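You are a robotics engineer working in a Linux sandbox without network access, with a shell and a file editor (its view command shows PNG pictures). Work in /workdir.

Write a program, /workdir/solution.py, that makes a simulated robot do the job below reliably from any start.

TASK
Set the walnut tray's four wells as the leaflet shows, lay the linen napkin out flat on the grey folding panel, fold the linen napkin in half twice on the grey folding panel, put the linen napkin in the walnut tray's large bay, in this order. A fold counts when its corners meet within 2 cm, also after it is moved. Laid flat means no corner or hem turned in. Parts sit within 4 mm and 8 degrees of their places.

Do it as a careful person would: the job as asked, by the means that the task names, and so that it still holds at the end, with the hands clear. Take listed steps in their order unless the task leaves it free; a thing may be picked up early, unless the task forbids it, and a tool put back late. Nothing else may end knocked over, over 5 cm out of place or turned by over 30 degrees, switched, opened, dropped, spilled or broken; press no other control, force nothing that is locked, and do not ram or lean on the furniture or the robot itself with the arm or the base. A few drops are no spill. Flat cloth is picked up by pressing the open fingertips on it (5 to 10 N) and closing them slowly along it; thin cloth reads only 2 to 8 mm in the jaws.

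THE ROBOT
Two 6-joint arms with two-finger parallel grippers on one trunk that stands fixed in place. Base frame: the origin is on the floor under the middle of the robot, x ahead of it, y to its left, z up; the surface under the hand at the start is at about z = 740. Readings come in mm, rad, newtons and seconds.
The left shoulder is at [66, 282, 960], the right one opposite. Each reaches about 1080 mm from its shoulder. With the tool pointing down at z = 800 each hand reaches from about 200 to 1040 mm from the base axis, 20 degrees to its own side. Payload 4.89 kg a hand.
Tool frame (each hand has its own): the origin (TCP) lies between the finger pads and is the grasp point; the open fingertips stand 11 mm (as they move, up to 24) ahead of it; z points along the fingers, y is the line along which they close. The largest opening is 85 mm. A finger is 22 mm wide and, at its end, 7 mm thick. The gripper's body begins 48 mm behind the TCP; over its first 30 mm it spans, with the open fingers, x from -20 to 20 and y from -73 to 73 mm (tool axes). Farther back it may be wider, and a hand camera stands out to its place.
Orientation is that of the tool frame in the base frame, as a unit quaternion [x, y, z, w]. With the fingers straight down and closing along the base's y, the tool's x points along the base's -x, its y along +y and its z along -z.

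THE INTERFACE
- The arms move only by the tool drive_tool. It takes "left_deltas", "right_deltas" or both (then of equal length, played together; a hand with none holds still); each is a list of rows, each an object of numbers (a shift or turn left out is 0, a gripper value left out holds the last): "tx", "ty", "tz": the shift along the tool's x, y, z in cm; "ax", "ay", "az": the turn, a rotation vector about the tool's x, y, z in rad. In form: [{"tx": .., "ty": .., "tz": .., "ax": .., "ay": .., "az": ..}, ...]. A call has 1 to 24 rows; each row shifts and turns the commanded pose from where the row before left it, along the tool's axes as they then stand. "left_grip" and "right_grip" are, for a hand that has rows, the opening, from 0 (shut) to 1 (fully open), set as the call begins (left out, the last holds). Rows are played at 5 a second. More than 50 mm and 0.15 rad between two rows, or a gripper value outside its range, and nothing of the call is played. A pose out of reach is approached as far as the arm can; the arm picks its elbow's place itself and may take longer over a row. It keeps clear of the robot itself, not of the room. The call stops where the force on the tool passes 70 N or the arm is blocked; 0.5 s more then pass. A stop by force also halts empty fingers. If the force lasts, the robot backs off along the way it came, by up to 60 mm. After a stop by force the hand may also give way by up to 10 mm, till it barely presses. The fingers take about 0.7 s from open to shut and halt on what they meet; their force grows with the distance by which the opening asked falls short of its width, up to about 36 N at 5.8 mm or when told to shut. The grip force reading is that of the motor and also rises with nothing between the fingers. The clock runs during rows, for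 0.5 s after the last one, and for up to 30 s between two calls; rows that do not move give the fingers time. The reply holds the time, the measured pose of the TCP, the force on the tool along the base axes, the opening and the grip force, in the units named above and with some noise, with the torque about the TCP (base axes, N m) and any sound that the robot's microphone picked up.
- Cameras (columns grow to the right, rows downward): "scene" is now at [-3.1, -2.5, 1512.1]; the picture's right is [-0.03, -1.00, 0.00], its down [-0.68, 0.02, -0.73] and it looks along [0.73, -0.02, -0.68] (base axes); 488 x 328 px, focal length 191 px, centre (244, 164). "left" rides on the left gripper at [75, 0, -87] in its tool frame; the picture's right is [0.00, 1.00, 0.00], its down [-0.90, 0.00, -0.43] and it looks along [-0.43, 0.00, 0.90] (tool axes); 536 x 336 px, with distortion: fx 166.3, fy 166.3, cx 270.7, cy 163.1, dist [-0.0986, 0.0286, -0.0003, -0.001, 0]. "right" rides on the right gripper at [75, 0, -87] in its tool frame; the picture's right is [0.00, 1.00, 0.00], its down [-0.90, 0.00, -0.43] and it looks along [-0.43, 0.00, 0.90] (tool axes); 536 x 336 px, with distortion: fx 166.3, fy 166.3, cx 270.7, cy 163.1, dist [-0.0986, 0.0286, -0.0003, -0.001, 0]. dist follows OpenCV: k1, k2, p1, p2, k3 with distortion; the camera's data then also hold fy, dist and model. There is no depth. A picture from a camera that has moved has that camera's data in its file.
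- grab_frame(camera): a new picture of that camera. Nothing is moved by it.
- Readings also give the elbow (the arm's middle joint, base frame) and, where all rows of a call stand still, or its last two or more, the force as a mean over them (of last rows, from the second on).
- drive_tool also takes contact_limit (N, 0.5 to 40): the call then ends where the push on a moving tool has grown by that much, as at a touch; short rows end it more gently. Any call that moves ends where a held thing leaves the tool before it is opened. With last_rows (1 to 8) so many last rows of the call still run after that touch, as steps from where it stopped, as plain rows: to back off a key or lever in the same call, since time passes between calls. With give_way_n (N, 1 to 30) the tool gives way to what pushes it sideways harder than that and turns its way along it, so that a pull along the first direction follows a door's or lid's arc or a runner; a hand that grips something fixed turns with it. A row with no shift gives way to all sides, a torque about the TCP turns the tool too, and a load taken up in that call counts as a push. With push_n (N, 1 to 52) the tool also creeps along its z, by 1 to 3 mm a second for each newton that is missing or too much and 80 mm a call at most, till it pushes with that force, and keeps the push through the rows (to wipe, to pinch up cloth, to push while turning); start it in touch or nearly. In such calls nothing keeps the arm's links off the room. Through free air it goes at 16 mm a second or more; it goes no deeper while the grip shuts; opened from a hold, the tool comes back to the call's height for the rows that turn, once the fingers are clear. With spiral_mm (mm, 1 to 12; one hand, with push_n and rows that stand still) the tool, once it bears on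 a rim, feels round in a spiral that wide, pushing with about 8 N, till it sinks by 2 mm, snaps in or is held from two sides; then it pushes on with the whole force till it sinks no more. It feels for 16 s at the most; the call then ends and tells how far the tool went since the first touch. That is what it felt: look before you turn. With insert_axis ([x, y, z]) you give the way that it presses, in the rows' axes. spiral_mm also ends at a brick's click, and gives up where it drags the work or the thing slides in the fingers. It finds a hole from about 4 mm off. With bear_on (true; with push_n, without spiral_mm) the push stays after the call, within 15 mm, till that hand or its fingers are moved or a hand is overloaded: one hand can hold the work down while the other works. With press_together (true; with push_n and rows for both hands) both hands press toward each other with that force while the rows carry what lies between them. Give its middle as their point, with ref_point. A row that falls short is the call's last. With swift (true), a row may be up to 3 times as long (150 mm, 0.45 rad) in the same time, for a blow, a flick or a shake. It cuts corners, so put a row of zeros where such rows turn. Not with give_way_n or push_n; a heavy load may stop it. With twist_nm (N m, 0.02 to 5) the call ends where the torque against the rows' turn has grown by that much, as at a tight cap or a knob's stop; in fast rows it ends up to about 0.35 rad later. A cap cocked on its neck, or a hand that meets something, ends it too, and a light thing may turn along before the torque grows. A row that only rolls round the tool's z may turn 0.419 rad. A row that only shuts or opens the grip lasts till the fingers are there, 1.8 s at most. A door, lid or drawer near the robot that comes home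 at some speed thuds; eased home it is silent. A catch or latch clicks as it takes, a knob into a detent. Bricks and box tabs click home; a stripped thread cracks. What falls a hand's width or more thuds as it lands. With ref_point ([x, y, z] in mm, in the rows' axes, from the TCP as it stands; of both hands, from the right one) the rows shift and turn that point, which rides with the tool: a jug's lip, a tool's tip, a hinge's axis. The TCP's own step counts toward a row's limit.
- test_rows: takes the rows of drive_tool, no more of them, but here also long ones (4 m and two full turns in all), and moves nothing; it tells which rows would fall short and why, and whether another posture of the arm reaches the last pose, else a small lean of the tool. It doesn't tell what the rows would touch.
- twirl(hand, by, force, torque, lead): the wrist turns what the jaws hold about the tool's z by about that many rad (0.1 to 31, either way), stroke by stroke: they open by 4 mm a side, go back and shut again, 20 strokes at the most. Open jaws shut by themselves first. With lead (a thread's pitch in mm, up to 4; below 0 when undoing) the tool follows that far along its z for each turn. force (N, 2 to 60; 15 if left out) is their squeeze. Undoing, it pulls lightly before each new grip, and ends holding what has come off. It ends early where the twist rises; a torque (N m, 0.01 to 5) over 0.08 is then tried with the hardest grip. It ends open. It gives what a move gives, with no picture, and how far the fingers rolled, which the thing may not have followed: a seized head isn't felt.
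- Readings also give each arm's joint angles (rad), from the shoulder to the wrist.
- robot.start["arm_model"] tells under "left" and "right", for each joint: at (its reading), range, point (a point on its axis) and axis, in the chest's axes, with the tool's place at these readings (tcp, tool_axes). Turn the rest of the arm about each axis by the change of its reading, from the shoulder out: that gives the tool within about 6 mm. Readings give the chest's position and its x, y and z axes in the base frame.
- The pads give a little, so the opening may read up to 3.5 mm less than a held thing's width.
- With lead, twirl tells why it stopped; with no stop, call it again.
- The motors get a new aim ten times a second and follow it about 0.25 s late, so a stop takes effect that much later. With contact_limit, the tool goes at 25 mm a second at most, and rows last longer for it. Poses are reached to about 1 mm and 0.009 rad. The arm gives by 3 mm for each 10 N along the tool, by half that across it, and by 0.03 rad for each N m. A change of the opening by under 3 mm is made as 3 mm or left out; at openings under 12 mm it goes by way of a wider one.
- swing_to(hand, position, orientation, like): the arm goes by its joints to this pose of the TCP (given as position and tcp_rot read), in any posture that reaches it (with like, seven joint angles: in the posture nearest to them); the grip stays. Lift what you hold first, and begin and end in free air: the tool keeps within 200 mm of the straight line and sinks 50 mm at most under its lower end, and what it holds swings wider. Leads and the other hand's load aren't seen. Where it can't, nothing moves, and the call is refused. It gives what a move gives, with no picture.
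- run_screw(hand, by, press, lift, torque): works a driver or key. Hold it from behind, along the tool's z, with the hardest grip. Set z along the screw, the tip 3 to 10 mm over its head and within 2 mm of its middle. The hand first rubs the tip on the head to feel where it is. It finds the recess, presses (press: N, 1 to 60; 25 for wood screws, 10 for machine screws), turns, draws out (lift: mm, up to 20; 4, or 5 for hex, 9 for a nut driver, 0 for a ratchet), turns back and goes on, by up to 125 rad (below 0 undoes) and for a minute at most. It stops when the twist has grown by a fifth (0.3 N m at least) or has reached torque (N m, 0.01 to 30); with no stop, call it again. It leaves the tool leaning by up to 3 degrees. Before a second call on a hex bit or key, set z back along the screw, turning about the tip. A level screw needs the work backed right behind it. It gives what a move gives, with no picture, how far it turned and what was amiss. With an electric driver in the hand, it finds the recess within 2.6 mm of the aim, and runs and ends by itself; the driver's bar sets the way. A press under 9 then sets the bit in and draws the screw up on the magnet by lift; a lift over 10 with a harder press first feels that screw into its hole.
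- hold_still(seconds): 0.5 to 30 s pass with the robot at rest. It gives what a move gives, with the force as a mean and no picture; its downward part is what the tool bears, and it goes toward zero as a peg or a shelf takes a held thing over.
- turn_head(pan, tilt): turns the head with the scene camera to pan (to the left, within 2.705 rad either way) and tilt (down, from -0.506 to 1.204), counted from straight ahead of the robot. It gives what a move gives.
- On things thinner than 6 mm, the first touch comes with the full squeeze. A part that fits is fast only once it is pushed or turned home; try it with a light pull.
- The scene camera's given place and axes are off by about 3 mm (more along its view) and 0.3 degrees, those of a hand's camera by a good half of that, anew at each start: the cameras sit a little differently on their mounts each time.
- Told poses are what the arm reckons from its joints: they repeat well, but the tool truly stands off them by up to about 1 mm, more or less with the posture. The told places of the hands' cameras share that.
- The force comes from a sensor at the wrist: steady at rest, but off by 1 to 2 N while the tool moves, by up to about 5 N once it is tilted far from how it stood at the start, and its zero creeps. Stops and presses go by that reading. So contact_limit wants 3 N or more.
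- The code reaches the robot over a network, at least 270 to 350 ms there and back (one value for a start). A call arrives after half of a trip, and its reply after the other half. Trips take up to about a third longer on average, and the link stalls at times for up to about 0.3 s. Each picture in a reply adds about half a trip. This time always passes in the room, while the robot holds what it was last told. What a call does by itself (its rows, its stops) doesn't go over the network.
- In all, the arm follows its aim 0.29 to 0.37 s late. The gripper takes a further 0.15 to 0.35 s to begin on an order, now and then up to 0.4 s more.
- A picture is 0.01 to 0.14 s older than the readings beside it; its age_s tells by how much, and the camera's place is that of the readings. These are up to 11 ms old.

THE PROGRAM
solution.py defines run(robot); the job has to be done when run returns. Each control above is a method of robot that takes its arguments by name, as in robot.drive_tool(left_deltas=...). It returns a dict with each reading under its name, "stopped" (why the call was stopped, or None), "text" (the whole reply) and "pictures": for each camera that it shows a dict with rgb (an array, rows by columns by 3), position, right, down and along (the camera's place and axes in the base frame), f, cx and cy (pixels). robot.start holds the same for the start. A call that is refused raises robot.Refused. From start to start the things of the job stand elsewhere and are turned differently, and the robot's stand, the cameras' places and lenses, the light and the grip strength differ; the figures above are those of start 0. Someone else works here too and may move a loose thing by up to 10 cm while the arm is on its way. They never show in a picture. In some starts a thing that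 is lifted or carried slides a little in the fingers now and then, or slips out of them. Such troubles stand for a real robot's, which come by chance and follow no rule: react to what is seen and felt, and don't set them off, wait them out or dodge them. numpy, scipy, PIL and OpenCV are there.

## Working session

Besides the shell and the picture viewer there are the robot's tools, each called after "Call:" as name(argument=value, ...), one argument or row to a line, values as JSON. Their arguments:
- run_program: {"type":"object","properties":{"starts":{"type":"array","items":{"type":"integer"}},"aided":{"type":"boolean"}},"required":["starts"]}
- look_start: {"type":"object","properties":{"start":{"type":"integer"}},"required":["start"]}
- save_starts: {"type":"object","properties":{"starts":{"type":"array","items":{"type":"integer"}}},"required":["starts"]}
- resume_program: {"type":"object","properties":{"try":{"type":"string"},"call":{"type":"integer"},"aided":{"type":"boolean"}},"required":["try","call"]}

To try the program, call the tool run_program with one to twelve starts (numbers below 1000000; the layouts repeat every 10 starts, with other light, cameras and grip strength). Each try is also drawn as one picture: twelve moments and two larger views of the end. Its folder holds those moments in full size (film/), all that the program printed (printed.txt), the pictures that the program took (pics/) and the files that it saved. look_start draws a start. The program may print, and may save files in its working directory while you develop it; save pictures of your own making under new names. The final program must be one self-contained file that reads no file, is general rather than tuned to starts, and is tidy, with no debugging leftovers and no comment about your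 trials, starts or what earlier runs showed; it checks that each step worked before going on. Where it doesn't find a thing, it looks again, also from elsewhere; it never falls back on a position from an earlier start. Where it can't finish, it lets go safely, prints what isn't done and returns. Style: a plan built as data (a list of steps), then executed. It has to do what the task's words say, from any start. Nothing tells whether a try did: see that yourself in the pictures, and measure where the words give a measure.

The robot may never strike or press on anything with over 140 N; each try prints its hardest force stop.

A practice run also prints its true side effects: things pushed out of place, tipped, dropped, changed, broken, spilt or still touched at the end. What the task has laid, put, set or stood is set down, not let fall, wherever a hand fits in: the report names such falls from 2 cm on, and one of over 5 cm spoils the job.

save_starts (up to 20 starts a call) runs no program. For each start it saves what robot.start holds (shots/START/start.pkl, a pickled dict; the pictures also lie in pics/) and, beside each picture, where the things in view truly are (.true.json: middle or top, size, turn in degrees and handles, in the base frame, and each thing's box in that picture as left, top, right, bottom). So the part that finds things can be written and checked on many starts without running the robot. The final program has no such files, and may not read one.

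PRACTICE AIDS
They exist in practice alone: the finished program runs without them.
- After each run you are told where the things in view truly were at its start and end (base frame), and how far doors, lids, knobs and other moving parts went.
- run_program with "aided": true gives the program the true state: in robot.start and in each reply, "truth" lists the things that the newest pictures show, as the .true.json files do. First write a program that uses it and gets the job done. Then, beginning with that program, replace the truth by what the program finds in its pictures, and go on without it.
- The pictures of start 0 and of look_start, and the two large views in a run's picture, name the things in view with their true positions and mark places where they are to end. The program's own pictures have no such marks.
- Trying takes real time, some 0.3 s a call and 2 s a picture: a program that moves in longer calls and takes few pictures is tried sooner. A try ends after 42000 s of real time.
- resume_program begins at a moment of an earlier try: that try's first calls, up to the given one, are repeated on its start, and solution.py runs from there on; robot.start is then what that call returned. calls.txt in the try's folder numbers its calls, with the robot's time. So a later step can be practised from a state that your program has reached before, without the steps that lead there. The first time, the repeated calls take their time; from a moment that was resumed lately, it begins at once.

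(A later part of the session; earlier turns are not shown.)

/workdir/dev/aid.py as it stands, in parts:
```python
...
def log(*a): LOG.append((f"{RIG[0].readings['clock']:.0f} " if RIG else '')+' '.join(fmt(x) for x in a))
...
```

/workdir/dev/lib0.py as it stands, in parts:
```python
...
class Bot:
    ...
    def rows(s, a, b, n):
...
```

Call:
run_program(
  starts=[784,774,775,785,782,781,778,779,780,672,692,695],
  aided=true,
)

```text
start 784: the program ran to its end; ended at 892 s after 510 calls; force stops 0; side effects: none; picture: runs/061_start784/film.png
truly, at the start (base frame, mm): walnut tray middle [831.0, -428.0, 748.0], turned 103.0 degrees; espresso tumbler middle [789.0, 310.0, 773.0], turned 23.0 degrees; mousse glass middle [645.0, 137.0, 771.0], turned 39.0 degrees; fluted cake middle [797.0, 220.0, 765.0], turned 148.0 degrees; pistachio macaron middle [643.0, 223.0, 756.0], turned 111.0 degrees; raspberry macaron middle [724.0, 409.0, 751.0], turned 125.0 degrees; linen napkin middle [983.0, 324.0, 749.0], its own corners [[999.0, 182.0, 741.0], [868.0, 201.0, 742.0], [905.0, 474.0, 741.0], [1053.0, 450.0, 741.0]], 48% lying open; grey folding panel top [830.0, -100.0, 740.0], turned 0.0 degrees; walnut tray's large bay top [794.0, -437.0, 747.0], turned 103.0 degrees; slate platter middle [716.0, 220.0, 742.0], turned -95.0 degrees
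truly, at the end (base frame, mm): walnut tray middle [831.0, -428.0, 748.0], turned 103.0 degrees; espresso tumbler middle [789.0, 310.0, 773.0], turned 23.0 degrees; mousse glass middle [645.0, 137.0, 771.0], turned 39.0 degrees; fluted cake middle [799.0, -19.0, 760.0], turned 69.0 degrees; pistachio macaron middle [643.0, 223.0, 756.0], turned 111.0 degrees; raspberry macaron middle [724.0, 409.0, 751.0], turned 125.0 degrees; linen napkin middle [983.0, 324.0, 749.0], its own corners [[999.0, 182.0, 741.0], [868.0, 201.0, 742.0], [905.0, 474.0, 741.0], [1053.0, 450.0, 741.0]], 48% lying open; grey folding panel top [830.0, -100.0, 740.0], turned 0.0 degrees; walnut tray's large bay top [794.0, -437.0, 747.0], turned 103.0 degrees; slate platter middle [716.0, 220.0, 742.0], turned -95.0 degrees
All steps are done.

start 774: the program ran to its end; ended at 1002 s after 518 calls; force stops 0; side effects: none; picture: runs/061_start774/film.png
truly, at the start (base frame, mm): walnut tray middle [831.0, -428.0, 748.0], turned 103.0 degrees; espresso tumbler middle [789.0, 310.0, 773.0], turned 23.0 degrees; mousse glass middle [645.0, 137.0, 771.0], turned 39.0 degrees; fluted cake middle [797.0, 220.0, 765.0], turned 148.0 degrees; pistachio macaron middle [643.0, 223.0, 756.0], turned 111.0 degrees; raspberry macaron middle [724.0, 409.0, 751.0], turned 125.0 degrees; linen napkin middle [983.0, 324.0, 749.0], its own corners [[999.0, 182.0, 741.0], [868.0, 201.0, 742.0], [905.0, 474.0, 741.0], [1053.0, 450.0, 741.0]], 48% lying open; grey folding panel top [830.0, -100.0, 740.0], turned 0.0 degrees; walnut tray's large bay top [794.0, -437.0, 747.0], turned 103.0 degrees; slate platter middle [716.0, 220.0, 742.0], turned -95.0 degrees
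truly, at the end (base frame, mm): walnut tray middle [831.0, -428.0, 748.0], turned 103.0 degrees; espresso tumbler middle [789.0, 310.0, 773.0], turned 23.0 degrees; mousse glass middle [645.0, 137.0, 771.0], turned 39.0 degrees; fluted cake middle [719.0, 39.0, 760.0], turned 160.0 degrees; pistachio macaron middle [643.0, 223.0, 756.0], turned 111.0 degrees; raspberry macaron middle [724.0, 409.0, 751.0], turned 125.0 degrees; linen napkin middle [983.0, 324.0, 749.0], its own corners [[999.0, 182.0, 741.0], [868.0, 201.0, 742.0], [905.0, 474.0, 741.0], [1053.0, 450.0, 741.0]], 48% lying open; grey folding panel top [830.0, -100.0, 740.0], turned 0.0 degrees; walnut tray's large bay top [794.0, -437.0, 747.0], turned 103.0 degrees; slate platter middle [716.0, 220.0, 742.0], turned -95.0 degrees
All steps are done.

start 775: the program ran to its end; ended at 880 s after 503 calls; force stops 0; side effects: none; picture: runs/061_start775/film.png
truly, at the start (base frame, mm): walnut tray middle [811.0, -616.0, 748.0], turned 164.0 degrees; espresso tumbler middle [720.0, 334.0, 768.0], turned 173.0 degrees; mousse glass middle [609.0, -87.0, 766.0], turned 150.0 degrees; fluted cake middle [707.0, 234.0, 764.0], turned -36.0 degrees; pistachio macaron middle [858.0, 271.0, 751.0], turned -173.0 degrees; raspberry macaron middle [648.0, 72.0, 756.0], turned 34.0 degrees; linen napkin middle [978.0, 216.0, 748.0], its own corners [[1019.0, 77.0, 741.0], [892.0, 69.0, 742.0], [875.0, 354.0, 741.0], [1034.0, 354.0, 741.0]], 49% lying open; grey folding panel top [830.0, -200.0, 740.0], turned 0.0 degrees; walnut tray's large bay top [800.0, -653.0, 747.0], turned 164.0 degrees; slate platter middle [717.0, 121.0, 742.0], turned -89.0 degrees
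truly, at the end (base frame, mm): walnut tray middle [811.0, -616.0, 748.0], turned 164.0 degrees; espresso tumbler middle [720.0, 334.0, 768.0], turned 173.0 degrees; mousse glass middle [609.0, -87.0, 766.0], turned 150.0 degrees; fluted cake middle [800.0, -118.0, 760.0], turned -41.0 degrees; pistachio macaron middle [858.0, 271.0, 751.0], turned -173.0 degrees; raspberry macaron middle [648.0, 72.0, 756.0], turned 34.0 degrees; linen napkin middle [978.0, 216.0, 748.0], its own corners [[1019.0, 77.0, 741.0], [892.0, 69.0, 742.0], [875.0, 354.0, 741.0], [1034.0, 354.0, 741.0]], 49% lying open; grey folding panel top [830.0, -200.0, 740.0], turned 0.0 degrees; walnut tray's large bay top [800.0, -653.0, 747.0], turned 164.0 degrees; slate platter middle [717.0, 121.0, 742.0], turned -89.0 degrees
All steps are done.

start 785: the program ran to its end; ended at 915 s after 507 calls; force stops 0; side effects: none; picture: runs/061_start785/film.png
truly, at the start (base frame, mm): walnut tray middle [811.0, -616.0, 748.0], turned 164.0 degrees; espresso tumbler middle [720.0, 334.0, 768.0], turned 173.0 degrees; mousse glass middle [609.0, -87.0, 766.0], turned 150.0 degrees; fluted cake middle [707.0, 234.0, 764.0], turned -36.0 degrees; pistachio macaron middle [858.0, 271.0, 751.0], turned -173.0 degrees; raspberry macaron middle [648.0, 72.0, 756.0], turned 34.0 degrees; linen napkin middle [978.0, 216.0, 748.0], its own corners [[1019.0, 77.0, 741.0], [892.0, 69.0, 742.0], [875.0, 354.0, 741.0], [1034.0, 354.0, 741.0]], 49% lying open; grey folding panel top [830.0, -200.0, 740.0], turned 0.0 degrees; walnut tray's large bay top [800.0, -653.0, 747.0], turned 164.0 degrees; slate platter middle [717.0, 121.0, 742.0], turned -89.0 degrees
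truly, at the end (base frame, mm): walnut tray middle [811.0, -616.0, 748.0], turned 164.0 degrees; espresso tumbler middle [720.0, 334.0, 768.0], turned 173.0 degrees; mousse glass middle [609.0, -87.0, 766.0], turned 150.0 degrees; fluted cake middle [800.0, -121.0, 760.0], turned -121.0 degrees; pistachio macaron middle [858.0, 271.0, 751.0], turned -173.0 degrees; raspberry macaron middle [648.0, 72.0, 756.0], turned 34.0 degrees; linen napkin middle [978.0, 216.0, 748.0], its own corners [[1019.0, 77.0, 741.0], [892.0, 69.0, 742.0], [875.0, 354.0, 741.0], [1034.0, 354.0, 741.0]], 49% lying open; grey folding panel top [830.0, -200.0, 740.0], turned 0.0 degrees; walnut tray's large bay top [800.0, -653.0, 747.0], turned 164.0 degrees; slate platter middle [717.0, 121.0, 742.0], turned -89.0 degrees
All steps are done.

start 782: the program ran to its end; ended at 929 s after 505 calls; force stops 0; side effects: none; picture: runs/061_start782/film.png
truly, at the start (base frame, mm): walnut tray middle [864.0, -445.0, 748.0], turned 147.0 degrees; espresso tumbler middle [759.0, 170.0, 773.0], turned -72.0 degrees; mousse glass middle [687.0, 55.0, 771.0], turned -111.0 degrees; fluted cake middle [657.0, 146.0, 765.0], turned 28.0 degrees; pistachio macaron middle [782.0, 32.0, 756.0], turned -172.0 degrees; raspberry macaron middle [762.0, 287.0, 751.0], turned -29.0 degrees; linen napkin middle [960.0, 204.0, 749.0], its own corners [[986.0, 64.0, 741.0], [855.0, 73.0, 743.0], [875.0, 351.0, 741.0], [1062.0, 333.0, 741.0]], 47% lying open; grey folding panel top [830.0, -200.0, 740.0], turned 0.0 degrees; walnut tray's large bay top [844.0, -476.0, 747.0], turned 147.0 degrees; slate platter middle [717.0, 128.0, 742.0], turned -89.0 degrees
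truly, at the end (base frame, mm): walnut tray middle [864.0, -445.0, 748.0], turned 147.0 degrees; espresso tumbler middle [759.0, 170.0, 773.0], turned -72.0 degrees; mousse glass middle [687.0, 55.0, 771.0], turned -111.0 degrees; fluted cake middle [801.0, -119.0, 760.0], turned 31.0 degrees; pistachio macaron middle [782.0, 32.0, 756.0], turned -172.0 degrees; raspberry macaron middle [762.0, 287.0, 751.0], turned -29.0 degrees; linen napkin middle [960.0, 204.0, 749.0], its own corners [[986.0, 64.0, 741.0], [855.0, 73.0, 743.0], [875.0, 351.0, 741.0], [1062.0, 333.0, 741.0]], 47% lying open; grey folding panel top [830.0, -200.0, 740.0], turned 0.0 degrees; walnut tray's large bay top [844.0, -476.0, 747.0], turned 147.0 degrees; slate platter middle [717.0, 128.0, 742.0], turned -89.0 degrees
All steps are done.

start 781: the program ran to its end; ended at 863 s after 491 calls; force stops 0; side effects: none; picture: runs/061_start781/film.png
truly, at the start (base frame, mm): walnut tray middle [846.0, -443.0, 748.0], turned -48.0 degrees; espresso tumbler middle [787.0, 299.0, 768.0], turned -165.0 degrees; mousse glass middle [602.0, 34.0, 769.0], turned 90.0 degrees; fluted cake middle [635.0, 100.0, 765.0], turned -130.0 degrees; pistachio macaron middle [720.0, 43.0, 756.0], turned -65.0 degrees; raspberry macaron middle [702.0, 174.0, 756.0], turned -157.0 degrees; linen napkin middle [991.0, 209.0, 748.0], its own corners [[961.0, 67.0, 741.0], [845.0, 124.0, 742.0], [969.0, 378.0, 741.0], [1105.0, 307.0, 741.0]], 48% lying open; grey folding panel top [830.0, -200.0, 740.0], turned 0.0 degrees; walnut tray's large bay top [874.0, -417.0, 747.0], turned -48.0 degrees; slate platter middle [718.0, 116.0, 742.0], turned -94.0 degrees
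truly, at the end (base frame, mm): walnut tray middle [846.0, -443.0, 748.0], turned -48.0 degrees; espresso tumbler middle [787.0, 299.0, 768.0], turned -165.0 degrees; mousse glass middle [602.0, 34.0, 769.0], turned 90.0 degrees; fluted cake middle [799.0, -115.0, 760.0], turned -53.0 degrees; pistachio macaron middle [720.0, 43.0, 756.0], turned -65.0 degrees; raspberry macaron middle [702.0, 174.0, 756.0], turned -157.0 degrees; linen napkin middle [991.0, 209.0, 748.0], its own corners [[961.0, 67.0, 741.0], [845.0, 124.0, 742.0], [969.0, 378.0, 741.0], [1105.0, 307.0, 741.0]], 48% lying open; grey folding panel top [830.0, -200.0, 740.0], turned 0.0 degrees; walnut tray's large bay top [874.0, -417.0, 747.0], turned -48.0 degrees; slate platter middle [718.0, 116.0, 742.0], turned -94.0 degrees
All steps are done.

start 778: the program ran to its end; ended at 948 s after 504 calls; force stops 0; side effects: none; picture: runs/061_start778/film.png
truly, at the start (base frame, mm): walnut tray middle [816.0, -458.0, 748.0], turned 109.0 degrees; espresso tumbler middle [789.0, 337.0, 773.0], turned -90.0 degrees; mousse glass middle [599.0, 54.0, 766.0], turned 38.0 degrees; fluted cake middle [695.0, 462.0, 760.0], turned 17.0 degrees; pistachio macaron middle [692.0, 348.0, 756.0], turned -86.0 degrees; raspberry macaron middle [627.0, 279.0, 755.0], turned 132.0 degrees; linen napkin middle [982.0, 348.0, 749.0], its own corners [[939.0, 210.0, 741.0], [831.0, 276.0, 741.0], [968.0, 517.0, 741.0], [1094.0, 436.0, 741.0]], 48% lying open; grey folding panel top [830.0, -50.0, 740.0], turned 0.0 degrees; walnut tray's large bay top [780.0, -470.0, 747.0], turned 109.0 degrees; slate platter middle [730.0, 272.0, 742.0], turned -90.0 degrees
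truly, at the end (base frame, mm): walnut tray middle [816.0, -458.0, 748.0], turned 109.0 degrees; espresso tumbler middle [789.0, 337.0, 773.0], turned -90.0 degrees; mousse glass middle [599.0, 54.0, 766.0], turned 38.0 degrees; fluted cake middle [799.0, 29.0, 760.0], turned 17.0 degrees; pistachio macaron middle [692.0, 348.0, 756.0], turned -86.0 degrees; raspberry macaron middle [627.0, 279.0, 755.0], turned 132.0 degrees; linen napkin middle [982.0, 348.0, 749.0], its own corners [[939.0, 210.0, 741.0], [831.0, 276.0, 741.0], [968.0, 517.0, 741.0], [1094.0, 436.0, 741.0]], 48% lying open; grey folding panel top [830.0, -50.0, 740.0], turned 0.0 degrees; walnut tray's large bay top [780.0, -470.0, 747.0], turned 109.0 degrees; slate platter middle [730.0, 272.0, 742.0], turned -90.0 degrees
All steps are done.

start 779: the program ran to its end; ended at 999 s after 503 calls; force stops 0; side effects: none; picture: runs/061_start779/film.png
truly, at the start (base frame, mm): walnut tray middle [842.0, -484.0, 748.0], turned 113.0 degrees; espresso tumbler middle [660.0, 376.0, 772.0], turned 55.0 degrees; mousse glass middle [790.0, 420.0, 766.0], turned -88.0 degrees; fluted cake middle [619.0, 277.0, 764.0], turned -73.0 degrees; pistachio macaron middle [748.0, 249.0, 756.0], turned -48.0 degrees; raspberry macaron middle [638.0, 191.0, 756.0], turned 59.0 degrees; linen napkin middle [1016.0, 359.0, 750.0], its own corners [[1024.0, 215.0, 741.0], [899.0, 247.0, 741.0], [954.0, 509.0, 768.0], [1092.0, 484.0, 741.0]], 43% lying open; grey folding panel top [830.0, -50.0, 740.0], turned 0.0 degrees; walnut tray's large bay top [807.0, -499.0, 747.0], turned 113.0 degrees; slate platter middle [728.0, 264.0, 742.0], turned -92.0 degrees
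truly, at the end (base frame, mm): walnut tray middle [842.0, -484.0, 748.0], turned 113.0 degrees; espresso tumbler middle [660.0, 376.0, 772.0], turned 55.0 degrees; mousse glass middle [790.0, 420.0, 766.0], turned -88.0 degrees; fluted cake middle [800.0, 34.0, 760.0], turned -72.0 degrees; pistachio macaron middle [748.0, 249.0, 756.0], turned -48.0 degrees; raspberry macaron middle [638.0, 191.0, 756.0], turned 59.0 degrees; linen napkin middle [1016.0, 359.0, 750.0], its own corners [[1024.0, 215.0, 741.0], [899.0, 247.0, 741.0], [954.0, 509.0, 768.0], [1092.0, 484.0, 741.0]], 43% lying open; grey folding panel top [830.0, -50.0, 740.0], turned 0.0 degrees; walnut tray's large bay top [807.0, -499.0, 747.0], turned 113.0 degrees; slate platter middle [728.0, 264.0, 742.0], turned -92.0 degrees
All steps are done.

start 780: the program ran to its end; ended at 920 s after 500 calls; force stops 0; side effects: none; picture: runs/061_start780/film.png
truly, at the start (base frame, mm): walnut tray middle [814.0, -429.0, 748.0], turned 92.0 degrees; espresso tumbler middle [742.0, 311.0, 773.0], turned -92.0 degrees; mousse glass middle [641.0, 291.0, 771.0], turned -137.0 degrees; fluted cake middle [738.0, 148.0, 765.0], turned -48.0 degrees; pistachio macaron middle [805.0, 165.0, 756.0], turned -179.0 degrees; raspberry macaron middle [764.0, 431.0, 751.0], turned -95.0 degrees; linen napkin middle [1008.0, 349.0, 749.0], its own corners [[986.0, 214.0, 741.0], [872.0, 244.0, 742.0], [1000.0, 499.0, 777.0], [1082.0, 463.0, 741.0]], 45% lying open; grey folding panel top [830.0, -100.0, 740.0], turned 0.0 degrees; walnut tray's large bay top [776.0, -431.0, 747.0], turned 92.0 degrees; slate platter middle [730.0, 215.0, 742.0], turned -90.0 degrees
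truly, at the end (base frame, mm): walnut tray middle [814.0, -429.0, 748.0], turned 92.0 degrees; espresso tumbler middle [742.0, 311.0, 773.0], turned -92.0 degrees; mousse glass middle [641.0, 291.0, 771.0], turned -137.0 degrees; fluted cake middle [801.0, -20.0, 760.0], turned -42.0 degrees; pistachio macaron middle [805.0, 165.0, 756.0], turned -179.0 degrees; raspberry macaron middle [764.0, 431.0, 751.0], turned -95.0 degrees; linen napkin middle [1008.0, 349.0, 749.0], its own corners [[986.0, 214.0, 741.0], [872.0, 244.0, 742.0], [1000.0, 499.0, 777.0], [1082.0, 463.0, 741.0]], 45% lying open; grey folding panel top [830.0, -100.0, 740.0], turned 0.0 degrees; walnut tray's large bay top [776.0, -431.0, 747.0], turned 92.0 degrees; slate platter middle [730.0, 215.0, 742.0], turned -90.0 degrees
All steps are done.

start 672: the program ran to its end; ended at 943 s after 512 calls; force stops 0; side effects: none; picture: runs/061_start672/film.png
truly, at the start (base frame, mm): walnut tray middle [864.0, -445.0, 748.0], turned 147.0 degrees; espresso tumbler middle [759.0, 170.0, 773.0], turned -72.0 degrees; mousse glass middle [687.0, 55.0, 771.0], turned -111.0 degrees; fluted cake middle [657.0, 146.0, 765.0], turned 28.0 degrees; pistachio macaron middle [782.0, 32.0, 756.0], turned -172.0 degrees; raspberry macaron middle [762.0, 287.0, 751.0], turned -29.0 degrees; linen napkin middle [960.0, 204.0, 749.0], its own corners [[986.0, 64.0, 741.0], [855.0, 73.0, 743.0], [875.0, 351.0, 741.0], [1062.0, 333.0, 741.0]], 47% lying open; grey folding panel top [830.0, -200.0, 740.0], turned 0.0 degrees; walnut tray's large bay top [844.0, -476.0, 747.0], turned 147.0 degrees; slate platter middle [717.0, 128.0, 742.0], turned -89.0 degrees
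truly, at the end (base frame, mm): walnut tray middle [864.0, -445.0, 748.0], turned 147.0 degrees; espresso tumbler middle [759.0, 170.0, 773.0], turned -72.0 degrees; mousse glass middle [687.0, 55.0, 771.0], turned -111.0 degrees; fluted cake middle [800.0, -117.0, 760.0], turned 29.0 degrees; pistachio macaron middle [782.0, 32.0, 756.0], turned -172.0 degrees; raspberry macaron middle [762.0, 287.0, 751.0], turned -29.0 degrees; linen napkin middle [960.0, 204.0, 749.0], its own corners [[986.0, 64.0, 741.0], [855.0, 73.0, 743.0], [875.0, 351.0, 741.0], [1062.0, 333.0, 741.0]], 47% lying open; grey folding panel top [830.0, -200.0, 740.0], turned 0.0 degrees; walnut tray's large bay top [844.0, -476.0, 747.0], turned 147.0 degrees; slate platter middle [717.0, 128.0, 742.0], turned -89.0 degrees
All steps are done.

start 692: the program ran to its end; ended at 942 s after 508 calls; force stops 0; side effects: none; picture: runs/061_start692/film.png
truly, at the start (base frame, mm): walnut tray middle [864.0, -445.0, 748.0], turned 147.0 degrees; espresso tumbler middle [759.0, 170.0, 773.0], turned -72.0 degrees; mousse glass middle [687.0, 55.0, 771.0], turned -111.0 degrees; fluted cake middle [657.0, 146.0, 765.0], turned 28.0 degrees; pistachio macaron middle [782.0, 32.0, 756.0], turned -172.0 degrees; raspberry macaron middle [762.0, 287.0, 751.0], turned -29.0 degrees; linen napkin middle [960.0, 204.0, 749.0], its own corners [[986.0, 64.0, 741.0], [855.0, 73.0, 743.0], [875.0, 351.0, 741.0], [1062.0, 333.0, 741.0]], 47% lying open; grey folding panel top [830.0, -200.0, 740.0], turned 0.0 degrees; walnut tray's large bay top [844.0, -476.0, 747.0], turned 147.0 degrees; slate platter middle [717.0, 128.0, 742.0], turned -89.0 degrees
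truly, at the end (base frame, mm): walnut tray middle [864.0, -445.0, 748.0], turned 147.0 degrees; espresso tumbler middle [759.0, 170.0, 773.0], turned -72.0 degrees; mousse glass middle [687.0, 55.0, 771.0], turned -111.0 degrees; fluted cake middle [800.0, -120.0, 760.0], turned 28.0 degrees; pistachio macaron middle [782.0, 32.0, 756.0], turned -172.0 degrees; raspberry macaron middle [762.0, 287.0, 751.0], turned -29.0 degrees; linen napkin middle [960.0, 204.0, 749.0], its own corners [[986.0, 64.0, 741.0], [855.0, 73.0, 743.0], [875.0, 351.0, 741.0], [1062.0, 333.0, 741.0]], 47% lying open; grey folding panel top [830.0, -200.0, 740.0], turned 0.0 degrees; walnut tray's large bay top [844.0, -476.0, 747.0], turned 147.0 degrees; slate platter middle [717.0, 128.0, 742.0], turned -89.0 degrees
All steps are done.

start 695: the program ran to its end; ended at 959 s after 506 calls; force stops 0; side effects: none; picture: runs/061_start695/film.png
truly, at the start (base frame, mm): walnut tray middle [811.0, -616.0, 748.0], turned 164.0 degrees; espresso tumbler middle [720.0, 334.0, 768.0], turned 173.0 degrees; mousse glass middle [609.0, -87.0, 766.0], turned 150.0 degrees; fluted cake middle [707.0, 234.0, 764.0], turned -36.0 degrees; pistachio macaron middle [858.0, 271.0, 751.0], turned -173.0 degrees; raspberry macaron middle [648.0, 72.0, 756.0], turned 34.0 degrees; linen napkin middle [978.0, 216.0, 748.0], its own corners [[1019.0, 77.0, 741.0], [892.0, 69.0, 742.0], [875.0, 354.0, 741.0], [1034.0, 354.0, 741.0]], 49% lying open; grey folding panel top [830.0, -200.0, 740.0], turned 0.0 degrees; walnut tray's large bay top [800.0, -653.0, 747.0], turned 164.0 degrees; slate platter middle [717.0, 121.0, 742.0], turned -89.0 degrees
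truly, at the end (base frame, mm): walnut tray middle [811.0, -616.0, 748.0], turned 164.0 degrees; espresso tumbler middle [720.0, 334.0, 768.0], turned 173.0 degrees; mousse glass middle [653.0, -156.0, 766.0], turned 152.0 degrees; fluted cake middle [801.0, -122.0, 760.0], turned -26.0 degrees; pistachio macaron middle [858.0, 271.0, 751.0], turned -173.0 degrees; raspberry macaron middle [648.0, 72.0, 756.0], turned 34.0 degrees; linen napkin middle [978.0, 216.0, 748.0], its own corners [[1019.0, 77.0, 741.0], [892.0, 69.0, 742.0], [875.0, 354.0, 741.0], [1034.0, 354.0, 741.0]], 49% lying open; grey folding panel top [830.0, -200.0, 740.0], turned 0.0 degrees; walnut tray's large bay top [800.0, -653.0, 747.0], turned 164.0 degrees; slate platter middle [717.0, 121.0, 742.0], turned -89.0 degrees
All steps are done.
```

```bash
cd /workdir && cat > dev/t74.py <<'E'
import glob,sys,collections,numpy as np
T=[]
for p in sorted(glob.glob(f'runs/{sys.argv[1]}_*/log.txt')):
    for l in open(p):
        if l.startswith('TRIAL'): d=eval(l[6:]); d['st']=p[14:17]; T.append(d)
        if 'LOST' in l: print(p,l)
print(len(T))
for n in range(1,5):
    X=[t for t in T if t['k']<20 and len(t['o'])==n]
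    f=np.array([t['o'][-1][5] for t in X]); fs=np.array([t['fs'] for t in X]); th=np.array([t['th'] if t['th'] is not None else 99 for t in X])
    print('ask',X[0]['o'][-1][0],'n',len(X),'f',np.percentile(f,[0,5,25,50,75,95,100]),'carry f',np.percentile(fs,[0,5,25,50,75]),'th',np.percentile(th,[0,5,50,95,100]).round(1))
    for t in X:
        if t['th'] is None or t['th']>2 or min(t['fs'])<0.25 or t['o'][-1][5]<.35: print('   ',t['st'],t['k'],t['hand'][0],'off',t['off'],'rel',t['rel'],t['o'][-1][1:],t['fs'],t['th'])
for tips in (4.,7.,10.,20.):
    A=collections.defaultdict(list)
    for t in T:
        if t['tips']==tips:
            for o in t['o']: A[round(o[4]/.4)*.4].append(o[5])
    print('tips',tips,' '.join(f'{a:.1f}:{np.median(v):.1f}±{np.std(v):.1f}({len(v)})' for a,v in sorted(A.items(),reverse=True)))
# offsets
G=collections.defaultdict(list)
for t in T:
    if t['tips']==10: G[t['st'],t['hand'][0]].append((t['off'],t['o'][0][4],t['o'][0][5],np.mean(t['fs']) if len(t['o'])==1 else np.nan))
for k,v in sorted(G.items(),key=lambda kv:np.mean([x[0] for x in kv[1]])): print(k,np.nanmean(v,axis=0).round(2),np.nanstd(v,axis=0).round(2))
E
python3 dev/t74.py 061
```

```text
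276
ask 39.2 n 60 f [0.1   0.295 0.6   0.8   1.025 1.3   1.4  ] carry f [0.  0.1 0.4 0.7 1. ] th [-0.4 -0.1  0.3  1.2 31.5]
    672 12 r off 0.4 rel 30 [1.8, 39.6, 0.8, 39.6, 1.1] [0.2, 0.9, 0.9] 1.2
    695 8 l off 0.0 rel 4 [2.0, 38.9, 0.2, 38.9, 0.1] [0.0, 0.1, 0.0] 0.5
    695 12 r off 0.5 rel 23 [1.8, 39.6, 0.3, 39.6, 0.5] [0.0, 0.1, 0.1] 0.3
    774 0 l off 0.4 rel 10 [1.8, 39.6, 0.1, 39.6, 1.0] [0.8, 0.4, 0.1] 31.5
    774 12 r off 0.4 rel 13 [2.0, 39.6, 0.1, 39.6, 0.4] [0.5, 0.0, 0.5] 0.3
    774 16 r off 0.0 rel 17 [1.9, 39.2, 0.7, 39.2, 0.2] [0.5, 0.2, 0.4] 0.2
    775 8 l off 0.1 rel 3 [1.7, 39.3, 0.3, 39.3, 1.3] [0.7, 0.1, 0.5] -0.1
    775 16 r off 0.4 rel 10 [1.5, 39.6, 0.2, 39.6, 0.8] [0.7, 0.1, 0.6] -0.1
    778 12 r off 0.5 rel 28 [1.8, 39.6, 0.7, 39.6, 0.5] [0.8, 0.2, 0.3] 0.0
    779 0 l off 0.4 rel 17 [1.9, 39.6, 0.3, 39.6, 1.2] [0.8, 0.2, 0.6] 1.2
    779 16 r off 0.4 rel 28 [2.0, 39.6, 0.3, 39.6, 0.6] [0.3, 0.2, 0.8] 0.1
    780 4 l off 0.3 rel 13 [1.8, 39.7, 0.6, 39.7, 0.3] [0.4, 0.2, 0.7] 0.5
    781 0 l off 0.5 rel 6 [1.7, 39.4, 0.3, 39.4, 0.6] [0.7, 0.7, 0.1] 0.2
    781 4 l off 0.5 rel 16 [1.8, 39.4, 1.0, 39.4, 0.7] [0.6, 0.2, 0.5] 0.5
    782 16 r off 0.5 rel 10 [1.8, 39.6, 0.6, 39.6, 0.9] [0.4, 0.6, 0.1] 0.7
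    784 0 l off 0.0 rel 12 [1.7, 39.2, 0.4, 39.2, 0.9] [0.0, 1.2, 0.6] 0.2
    784 4 l off 0.5 rel 19 [1.3, 39.2, 0.0, 39.2, 0.1] [0.0, 0.0, 0.1] 0.3
    784 8 l off 0.5 rel 17 [1.7, 39.7, 0.6, 39.7, 0.3] [0.2, 0.5, 0.1] -0.3
    785 12 r off 0.5 rel 4 [1.8, 39.7, 0.7, 39.7, 0.4] [0.1, 0.6, 0.1] 0.1
    785 16 r off 0.1 rel 18 [1.8, 39.7, 0.9, 39.7, 0.8] [0.5, 0.1, 1.2] 0.6
ask 38.8 n 60 f [0.    0.1   0.7   1.    1.2   1.705 2.2  ] carry f [0.  0.  0.5 0.9 1.1] th [-0.7 -0.2  0.4 24.5 99. ]
    672 5 l off 0.4 rel 20 [1.5, 38.9, 0.8, 38.9, 0.8] [0.0, 0.7, 0.3] 0.3
    672 9 l off 0.0 rel 24 [1.4, 39.1, 0.4, 39.1, 0.4] [0.7, 0.1, 0.3] 0.1
    672 13 r off 0.4 rel 1 [1.3, 39.1, 0.1, 39.1, 0.1] [0.1, 0.1, 0.1] 0.4
    692 1 l off 0.4 rel 12 [1.6, 38.8, 0.4, 38.8, 0.7] [0.1, 0.5, 1.4] 0.7
    692 5 l off 0.4 rel 20 [1.6, 38.8, 0.8, 38.8, 1.0] [0.2, 0.1, 1.2] -0.2
    692 9 l off 0.0 rel 24 [1.6, 39.2, 0.2, 39.2, 0.3] [0.9, 0.7, 0.5] 0.1
    692 17 r off 0.4 rel 26 [1.6, 38.8, 0.7, 38.8, 0.8] [0.5, 0.2, 0.0] 1.3
    695 5 l off 0.0 rel 4 [1.6, 39.6, 0.0, 39.6, 0.8] [0.0, 0.0, 0.1] 0.8
    774 1 l off 0.4 rel 16 [1.7, 38.8, 1.3, 38.8, 1.0] [0.1, 0.1, 0.0] 0.3
    774 13 r off 0.4 rel 16 [1.7, 39.2, 0.1, 39.2, 0.1] [0.1, 0.0, 0.0] -0.7
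    774 17 r off 0.0 rel 18 [1.4, 39.6, 0.6, 39.6, 0.8] [0.2, 1.3, 0.0] 0.1
    775 5 l off 0.4 rel 3 [1.3, 38.9, 0.7, 38.9, 0.4] [1.1, 0.2, 0.6] -0.1
    775 9 l off 0.4 rel 15 [1.5, 38.9, 0.5, 38.9, 0.8] [0.2, 0.9, 1.2] 0.3
    781 5 l off 0.5 rel 18 [1.4, 38.8, 0.7, 38.8, 1.0] [0.0, 0.0, 0.0] None
    781 9 l off 0.5 rel 28 [1.5, 38.8, 1.1, 38.8, 1.3] [1.3, 1.0, 1.1] 9.4
    784 5 l off 0.5 rel 6 [1.6, 39.2, 0.1, 39.2, 0.0] [0.0, 0.0, 0.2] 31.0
    784 9 l off 0.5 rel 9 [1.3, 39.2, 0.1, 39.2, 0.0] [0.0, 0.1, 0.1] 1.1
    785 5 l off 0.5 rel 28 [1.5, 38.9, 0.4, 39.3, 0.4] [1.0, 2.3, 0.1] 24.2
    785 13 r off 0.5 rel 14 [1.6, 39.3, 1.0, 39.3, 1.2] [1.7, 1.5, 0.1] 29.7
ask 38.4 n 60 f [0.1   0.395 0.775 0.9   1.425 2.105 2.6  ] carry f [0.    0.195 0.6   0.9   1.3  ] th [-0.2 -0.1  0.3  1.5 99. ]
    672 2 l off 0.4 rel 17 [2.4, 38.9, 0.0, 38.9, 0.4] [0.5, 0.1, 0.4] 0.9
    672 14 r off 0.4 rel 18 [1.5, 38.9, 0.2, 38.9, 0.3] [0.1, 0.5, 0.3] 0.5
    695 2 l off 0.5 rel 9 [2.2, 38.9, 1.0, 38.9, 0.5] [0.2, 0.8, 0.8] -0.1
    695 6 l off 0.5 rel 9 [2.2, 38.9, 0.0, 39.1, 0.3] [0.7, 1.1, 0.1] 0.4
    695 14 r off 0.0 rel 2 [1.4, 38.4, 0.4, 38.4, 0.8] [0.2, 0.2, 0.9] 0.8
    774 14 r off 0.4 rel 11 [1.7, 38.8, 0.8, 38.8, 0.4] [0.5, 0.5, 0.2] 0.6
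    775 6 l off 0.4 rel 9 [2.2, 38.9, 0.1, 39.3, 0.1] [0.6, 0.8, 0.5] 0.3
    781 14 r off 0.5 rel 1 [2.0, 47.9, 0.0, 38.8, 1.1] [0.1, 0.1, 0.1] None
    782 18 r off 0.1 rel 1 [1.5, 38.7, 1.2, 38.7, 1.2] [1.3, 0.5, 0.0] 0.2
    784 14 r off 0.5 rel 14 [1.3, 38.7, 0.3, 38.7, 0.9] [0.2, 0.2, 1.0] 0.5
    785 10 l off 0.1 rel 14 [1.6, 38.9, 0.5, 38.9, 0.9] [1.0, 0.0, 0.1] 30.3
ask 38.0 n 60 f [0.2   0.495 0.775 1.2   1.525 2.3   2.3  ] carry f [0.    0.2   0.775 1.    1.4  ] th [-0.3 -0.1  0.4  5.9 99. ]
    692 3 l off 0.4 rel 16 [1.6, 38.0, 1.0, 38.0, 1.2] [0.9, 1.3, 0.2] -0.1
    692 19 r off 0.0 rel 8 [1.6, 38.0, 0.7, 38.0, 0.6] [0.2, 1.1, 0.4] 0.2
    695 19 r off 0.5 rel 16 [1.6, 37.9, 0.8, 37.9, 0.7] [0.8, 0.1, 0.8] 0.0
    774 3 l off 0.4 rel 16 [1.8, 38.4, 1.0, 38.4, 0.4] [1.2, 0.1, 0.1] None
    774 19 r off 0.4 rel 13 [1.7, 38.4, 1.2, 38.4, 1.1] [0.1, 0.1, 0.0] 0.1
    781 11 l off 0.5 rel 11 [1.3, 38.4, 1.4, 38.4, 1.4] [1.0, 0.1, 0.1] None
    784 3 l off 0.5 rel 15 [1.3, 38.7, 0.4, 38.7, 0.2] [0.4, 0.8, 0.3] 0.8
    784 15 r off 0.5 rel 16 [1.3, 38.4, 0.8, 38.4, 0.4] [1.4, 1.0, 0.2] None
    785 15 r off 0.1 rel 28 [1.6, 38.0, 0.8, 38.0, 1.4] [0.2, 0.7, 1.6] 0.7
tips 4.0 42.4:0.0±0.0(7) 42.0:0.0±0.0(13) 41.2:0.1±0.0(18) 40.8:0.1±0.3(19) 40.4:0.6±0.3(14) 40.0:0.2±0.5(11) 39.6:0.7±0.0(1) 39.2:0.2±0.0(1)
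tips 7.0 41.2:0.1±0.1(20) 40.8:0.1±0.2(8) 40.4:0.2±0.4(16) 40.0:0.1±0.4(13) 39.6:0.7±0.4(12) 39.2:0.9±0.4(3)
tips 10.0 40.0:1.0±0.2(5) 39.6:0.7±0.4(180) 39.2:0.7±0.4(163) 38.8:0.9±0.4(161) 38.4:1.1±0.5(37) 38.0:1.2±0.4(20) 37.6:1.8±0.3(6) 37.2:2.0±0.4(27) 36.8:2.0±0.0(1)
tips 20.0 40.4:0.1±0.1(11) 40.0:0.2±0.1(2) 39.2:0.1±0.1(35) 38.8:0.8±0.3(8) 38.4:0.2±0.4(16) 38.0:1.0±0.4(13) 37.6:1.2±0.2(6) 37.2:1.1±0.1(4) 36.8:1.5±0.0(1)
('780', 'l') [ 0.18 39.72  0.73  0.64] [0.15 0.08 0.21 0.16]
('775', 'l') [ 0.22 39.5   0.83  0.5 ] [0.15 0.14 0.33 0.05]
('672', 'l') [ 0.23 39.43  0.66  0.82] [0.2  0.24 0.31 0.34]
('781', 'r') [ 0.24 39.29  0.73  0.75] [0.34 0.15 0.33 0.12]
('774', 'r') [ 0.25 39.4   0.31  0.35] [0.19 0.2  0.2  0.02]
('779', 'r') [ 0.25 39.55  0.68  0.87] [0.19 0.13 0.22 0.43]
('780', 'r') [ 0.26 39.74  1.06  1.13] [0.1  0.28 0.22 0.  ]
('774', 'l') [ 0.27 39.53  0.67  0.71] [0.19 0.15 0.31 0.2 ]
('782', 'l') [ 0.27 39.5   0.82  0.94] [0.2  0.14 0.29 0.14]
('695', 'l') [ 0.29 39.38  0.61  0.4 ] [0.25 0.27 0.44 0.33]
('692', 'l') [ 0.3  39.47  0.64  0.78] [0.17 0.19 0.25 0.27]
('778', 'l') [ 0.3  39.43  0.83  0.77] [0.2  0.2  0.26 0.08]
('782', 'r') [ 0.3  39.52  1.02  0.83] [0.2  0.13 0.18 0.47]
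('695', 'r') [ 0.31 39.48  0.51  0.47] [0.24 0.22 0.28 0.4 ]
('775', 'r') [ 0.32 39.56  0.55  0.55] [0.13 0.1  0.14 0.08]
('779', 'l') [ 0.33 39.53  0.83  0.63] [0.15 0.15 0.3  0.12]
('785', 'r') [ 0.35 39.65  0.76  0.43] [0.19 0.13 0.23 0.17]
('692', 'r') [ 0.35 39.55  0.77  1.07] [0.13 0.13 0.42 0.  ]
('784', 'l') [ 0.38 39.49  0.57  0.3 ] [0.22 0.25 0.4  0.23]
('784', 'r') [ 0.38 39.57  0.9   0.8 ] [0.22 0.22 0.35 0.4 ]
('781', 'l') [ 0.38 39.37  0.65  0.51] [0.26 0.08 0.29 0.07]
('785', 'l') [ 0.4  39.65  0.72  1.08] [0.17 0.17 0.3  0.26]
('672', 'r') [ 0.4  39.48  0.54  0.73] [0.   0.22 0.37 0.07]
('778', 'r') [ 0.45 39.55  0.69  0.68] [0.13 0.13 0.29 0.25]
```

```bash
cd /workdir; python3 - <<'E'
import glob,re,collections,numpy as np
LEFTY={0:100,1:0,2:0,3:100,4:100,5:0,6:0,7:0,8:150,9:150}
E=collections.defaultdict(list)
for p in sorted(glob.glob('runs/061_*/log.txt')):
    last=None; rows=[]
    for l in open(p):
        if l.startswith('TRIAL'): last=eval(l[6:])
        m=re.match(r'\d+ sight (\w+) flut -> \(\((-?[\d.]+) (-?[\d.]+)\)',l)
        if m and last and last['k']<20 and last['th'] is not None and last['th']<3 and m.group(1)==last['hand']:
            rows.append((last['k'],last['hand'],float(m.group(2))-(720,800)[last['k']%2],last['th'],last['o'][-1][5])); last=None
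    for r in rows: E[r[0]%4].append(r[2:])
for k,v in sorted(E.items()):
    v=np.array(v); print((39.2,38.8,38.4,38.0)[k],len(v),'dx',np.percentile(v[:,0],[0,5,50,95,100]).round(1),'th',np.percentile(v[:,1],[50,90,100]))
E
grep -h -B6 "'th': None" runs/061_start781/log.txt | cut -c1-150 | head -30; grep -c "STOP" runs/061_*/log.txt
```

```text
39.2 59 dx [-2.4 -1.5 -0.1  8.6 81.7] th [0.3  0.92 1.3 ]
38.8 55 dx [-84.6 -79.7  -0.2   1.4   2. ] th [0.3 0.8 1.4]
38.4 58 dx [-2.2 -1.8 -0.3  1.1  1.8] th [0.3 0.9 1.7]
38.0 46 dx [-81.4  -1.9  -0.1   1.4   1.9] th [0.35 0.8  1.  ]
222 set_down -> 0.5
TRIAL {'k': 4, 'hand': 'left', 'off': 0.5, 'tips': 10.0, 'rel': 16, 'o': [[39.2, 1.8, 39.4, 1.0, 39.4, 0.7]], 'fs': [0.6, 0.2, 0.5], 'th': np.float64(
224    pic#12 left sight
224 sight left flut -> ((722.5 -54.8) 740.0 False)
240    STOP stopped in row 9 (left hand): the held thing left the tool; the commanded pose is now the 
240 carry False 38.4 0.0
TRIAL {'k': 5, 'hand': 'left', 'off': 0.5, 'tips': 10.0, 'rel': 18, 'o': [[39.2, 1.7, 39.4, 0.1, 39.4, 0.3], [38.8, 1.4, 38.8, 0.7, 38.8, 1.0]], 'fs':
--
TRIAL {'k': 10, 'hand': 'left', 'off': 0.5, 'tips': 10.0, 'rel': 26, 'o': [[39.2, 1.4, 39.4, 0.3, 39.4, 0.6], [38.8, 1.5, 38.8, 1.3, 38.8, 1.6], [38.4
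427    pic#18 left sight
427 sight left flut -> ((721.8 -54.9) 740.0 False)
452 carry True 38.4 1.0
454    STOP stopped in row 9 (left hand): the held thing left the tool; the commanded pose is now the 
454 carry False 38.1 0.1
TRIAL {'k': 11, 'hand': 'left', 'off': 0.5, 'tips': 10.0, 'rel': 11, 'o': [[39.2, 1.5, 39.4, 1.4, 39.4, 0.5], [38.8, 1.5, 38.8, 1.2, 38.8, 0.5], [38.4
--
TRIAL {'k': 13, 'hand': 'right', 'off': 0.5, 'tips': 10.0, 'rel': 19, 'o': [[39.2, 1.5, 39.4, 0.8, 39.4, 0.9], [38.8, 1.3, 38.8, 0.8, 38.8, 1.3]], 'fs
530    pic#22 right sight
530 sight right flut -> ((799.5 -115.4) 740.0 False)
547    STOP stopped in row 1 (right hand): the held thing left the tool; the commanded pose is now the
551    STOP stopped in row 9 (right hand): the held thing left the tool; the commanded pose is now the
551 carry False 38.4 0.1
TRIAL {'k': 14, 'hand': 'right', 'off': 0.5, 'tips': 10.0, 'rel': 1, 'o': [[39.2, 1.7, 39.4, 0.8, 39.4, 0.2], [38.8, 1.3, 38.8, 0.9, 38.8, 0.9], [38.4
--
725 carry True 38.1 0.9
728 carry True 38.1 1.6
738 set_down -> 0.4
TRIAL {'k': 19, 'hand': 'right', 'off': -0.2, 'tips': 10.0, 'rel': 28, 'o': [[39.2, 1.7, 39.1, 0.7, 39.1, 1.0], [38.8, 1.3, 39.4, 0.8, 39.4, 1.1], [38
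740    pic#28 right sight
740 sight right flut -> ((799.7 -115.4) 740.0 False)
runs/061_start672/log.txt:1
runs/061_start692/log.txt:1
runs/061_start695/log.txt:5
runs/061_start774/log.txt:7
runs/061_start775/log.txt:10
runs/061_start778/log.txt:2
runs/061_start779/log.txt:3
runs/061_start780/log.txt:6
runs/061_start781/log.txt:12
runs/061_start782/log.txt:12
runs/061_start784/log.txt:4
runs/061_start785/log.txt:11
```

```bash
cd /workdir && sed -n '/^def find_tray/,$p' src/b_see.py
```

```text
def find_tray(view, like=None):
    """The tray's place in a picture that shows it whole, or None. With like, the turn nearest to that one."""
    chart = Chart(view, *WORKTOP, Tray.BOARD, 3.0)
    wood = chart.largest(chart.wood, 18.0)
    if not wood.any():
        return None
    centre, size, turn = cv2.minAreaRect(chart.xy[wood].astype(np.float32))
    if not 0.6 < np.prod(size) / np.prod(2 * Tray.HALF) < 1.3:
        return None
    trays = [Tray(*centre, wrapped(turn + quarter)) for quarter in (0, 90, 180, 270)]
    if like is not None:
        return min(trays, key=lambda tray: abs(wrapped(tray.turn - like.turn))).followed(view)

    def likeness(tray):
        wells = max(nearby.wells_fit(view, width=2.0) for nearby in tray.shifts(4.0, 2.0))
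        return tray.outline_fit(view, 3.0) + 4.0 * wells
    return max((tray.fitted(view) for tray in trays), key=likeness)


PANEL_SIZE = 420.0


def find_panel(views):
    """The near right and far left corners of the grey panel, or None."""
    votes = 0.0
    for view in views:
        chart = Chart(view, WORKTOP[0], (1160.0, WORKTOP[1][1]), TABLE, 2.0)
        grey = chart.largest(chart.neutral & (chart.light > 1.15 * np.median(chart.light[chart.table]))
                             & (chart.xy[..., 0] > chart.xy[chart.largest(chart.table, 10.0)][:, 0].min() + 20.0), 40.0)
        votes = votes + grey - chart.table.astype(np.float32)
    size = int(PANEL_SIZE / chart.cell)
    score = cv2.matchTemplate(votes.astype(np.float32), np.ones((size, size), np.float32), cv2.TM_CCORR)
    best = np.unravel_index(np.argmax(score), score.shape)
    return (chart.xy[best], chart.xy[best] + PANEL_SIZE) if score[best] > 0.4 * size * size else None


def mount_error(shots, tray):
    """How far the hand's camera sits off its told place (tool axes), from (picture, pose) shots of the empty tray."""
    def misfit(p):
        views = [View(picture, pose.axes @ p[3:]) for picture, pose in shots]
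        return -sum(Tray(*p[:3]).outline_fit(view) + 2.0 * Tray(*p[:3]).wells_fit(view) for view in views)
    singles = [tray.fitted(View(picture), range(4)) for picture, _ in shots]
    wells = np.concatenate([single.place(Tray.WELLS.mean(axis=0)) for single in singles])
    terms = np.vstack([np.hstack([np.eye(2), -pose.axes[:2, :2]]) for _, pose in shots])
    solved = np.linalg.lstsq(terms, wells, rcond=None)[0]
    turned = Tray(0.0, 0.0, singles[0].turn)
    found = [*(solved[:2] - turned.place(Tray.WELLS.mean(axis=0))), turned.turn, *solved[2:], 0.0]
    for _ in range(2):
        found = best_near(misfit, found, (0.7, 0.7, 0.3, 0.7, 0.7, 1.0))
    return found[3:]


def find_edge(view):
    """The x of the table's near edge in a picture from over the table, or None."""
    y = view.origin[1]
    chart = Chart(view, (WORKTOP[0][0], y - 200.0), (view.origin[0] + 60.0, y + 200.0), TABLE, 0.5)
    columns = np.flatnonzero(chart.table.sum(axis=0) > 20.0 / chart.cell)
    firsts = np.argmax(ndimage.binary_opening(chart.table, np.ones((12, 1)))[:, columns], axis=0)
    if len(columns) < 100 or np.median(firsts) < 12:
        return None
    rows = slice(int(np.median(firsts)) - 12, int(np.median(firsts)) + 13)
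    if not chart.seen[rows, columns].mean() > 0.8:
        return None
    profile = np.median(chart.glow[rows, columns], axis=1)
    floor_share = np.clip((profile - profile[-1]) / (profile[0] - profile[-1]), 0.0, 1.0)
    return chart.xy[rows.start, 0, 0] + chart.cell * (floor_share.sum() - 0.5)


NAPKIN = 312.0
Corner = namedtuple("Corner", "tip inward")


class Cloth:
    """The napkin as seen from above. Tips and corners count far right, near right, near left, far left.

    The tips are its outermost points, the corners the points where its straight sides would meet.
    """

    def __init__(self, chart, patch, about):
        self.area = chart.area(patch)
        self.outline = chart.xy[patch & ~ndimage.binary_erosion(patch)]
        turn = about + (cv2.minAreaRect(self.outline.astype(np.float32))[2] - about + 45.0) % 90.0 - 45.0
        self.tips = np.array([self.extreme(turn + angle) for angle in (-45.0, -135.0, 135.0, 45.0)])
        sides = [self._side(a, b) for a, b in zip(self.tips, np.roll(self.tips, -1, axis=0))]
        self.corners = np.array([p + u * ((q - p) @ across(v)) / (u @ across(v))
                                 for (p, u), (q, v) in zip(sides[-1:] + sides, sides)])
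        self.middle = self.corners.mean(axis=0)

    def extreme(self, angle):
        return self.outline[np.argsort(self.outline @ toward(angle))[-3:]].mean(axis=0)

    def _side(self, a, b):
        """A point on the side between two tips, and its direction."""
        along = unit(b - a)
        share, off = (self.outline - a) @ along / gap(a, b), (self.outline - a) @ across(along)
        points = self.outline[(share > 0.1) & (share < 0.9) & (abs(off) < 18.0)]
        if len(points) < 5:
            return a, along
        line = cv2.fitLine(points.astype(np.float32), cv2.DIST_HUBER, 0, 0.01, 0.01).ravel().astype(float)
        return line[2:], line[:2]

    def near_corners(self):
        """The right and the left end of the near hem, also of a rumpled napkin."""
        return [Corner(tip, unit(self.outline[np.linalg.norm(self.outline - tip, axis=1) < 32.0].mean(axis=0) - tip))
                for tip in (self.extreme(-145.0), self.extreme(140.0))]

    def sides(self):
        """The lengths of the right, near, left and far side, from tip to tip."""
        return np.linalg.norm(self.tips - np.roll(self.tips, -1, axis=0), axis=1)

    def bluntness(self):
        """How far each tip lies from where its corner should be."""
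        return np.linalg.norm(self.tips - self.corners, axis=1)

    def skew(self):
        """By how much the diagonal from the far right tip is longer than the other."""
        return gap(self.tips[0], self.tips[2]) - gap(self.tips[1], self.tips[3])


def find_cloth(view, low, high, z=TABLE + 3.0, about=0.0):
    """The napkin, or its part between the corners low and high of a box, or None."""
    chart = Chart(view, low, high, z, 1.0)
    core = chart.largest(chart.linen, 9.0)
    if chart.area(core) < 3000.0:
        return None
    glowing = chart.glow > 0.47 * np.median(chart.glow[core])
    return Cloth(chart, chart.largest(glowing & ndimage.binary_dilation(core, iterations=6), 3.0), about)
```

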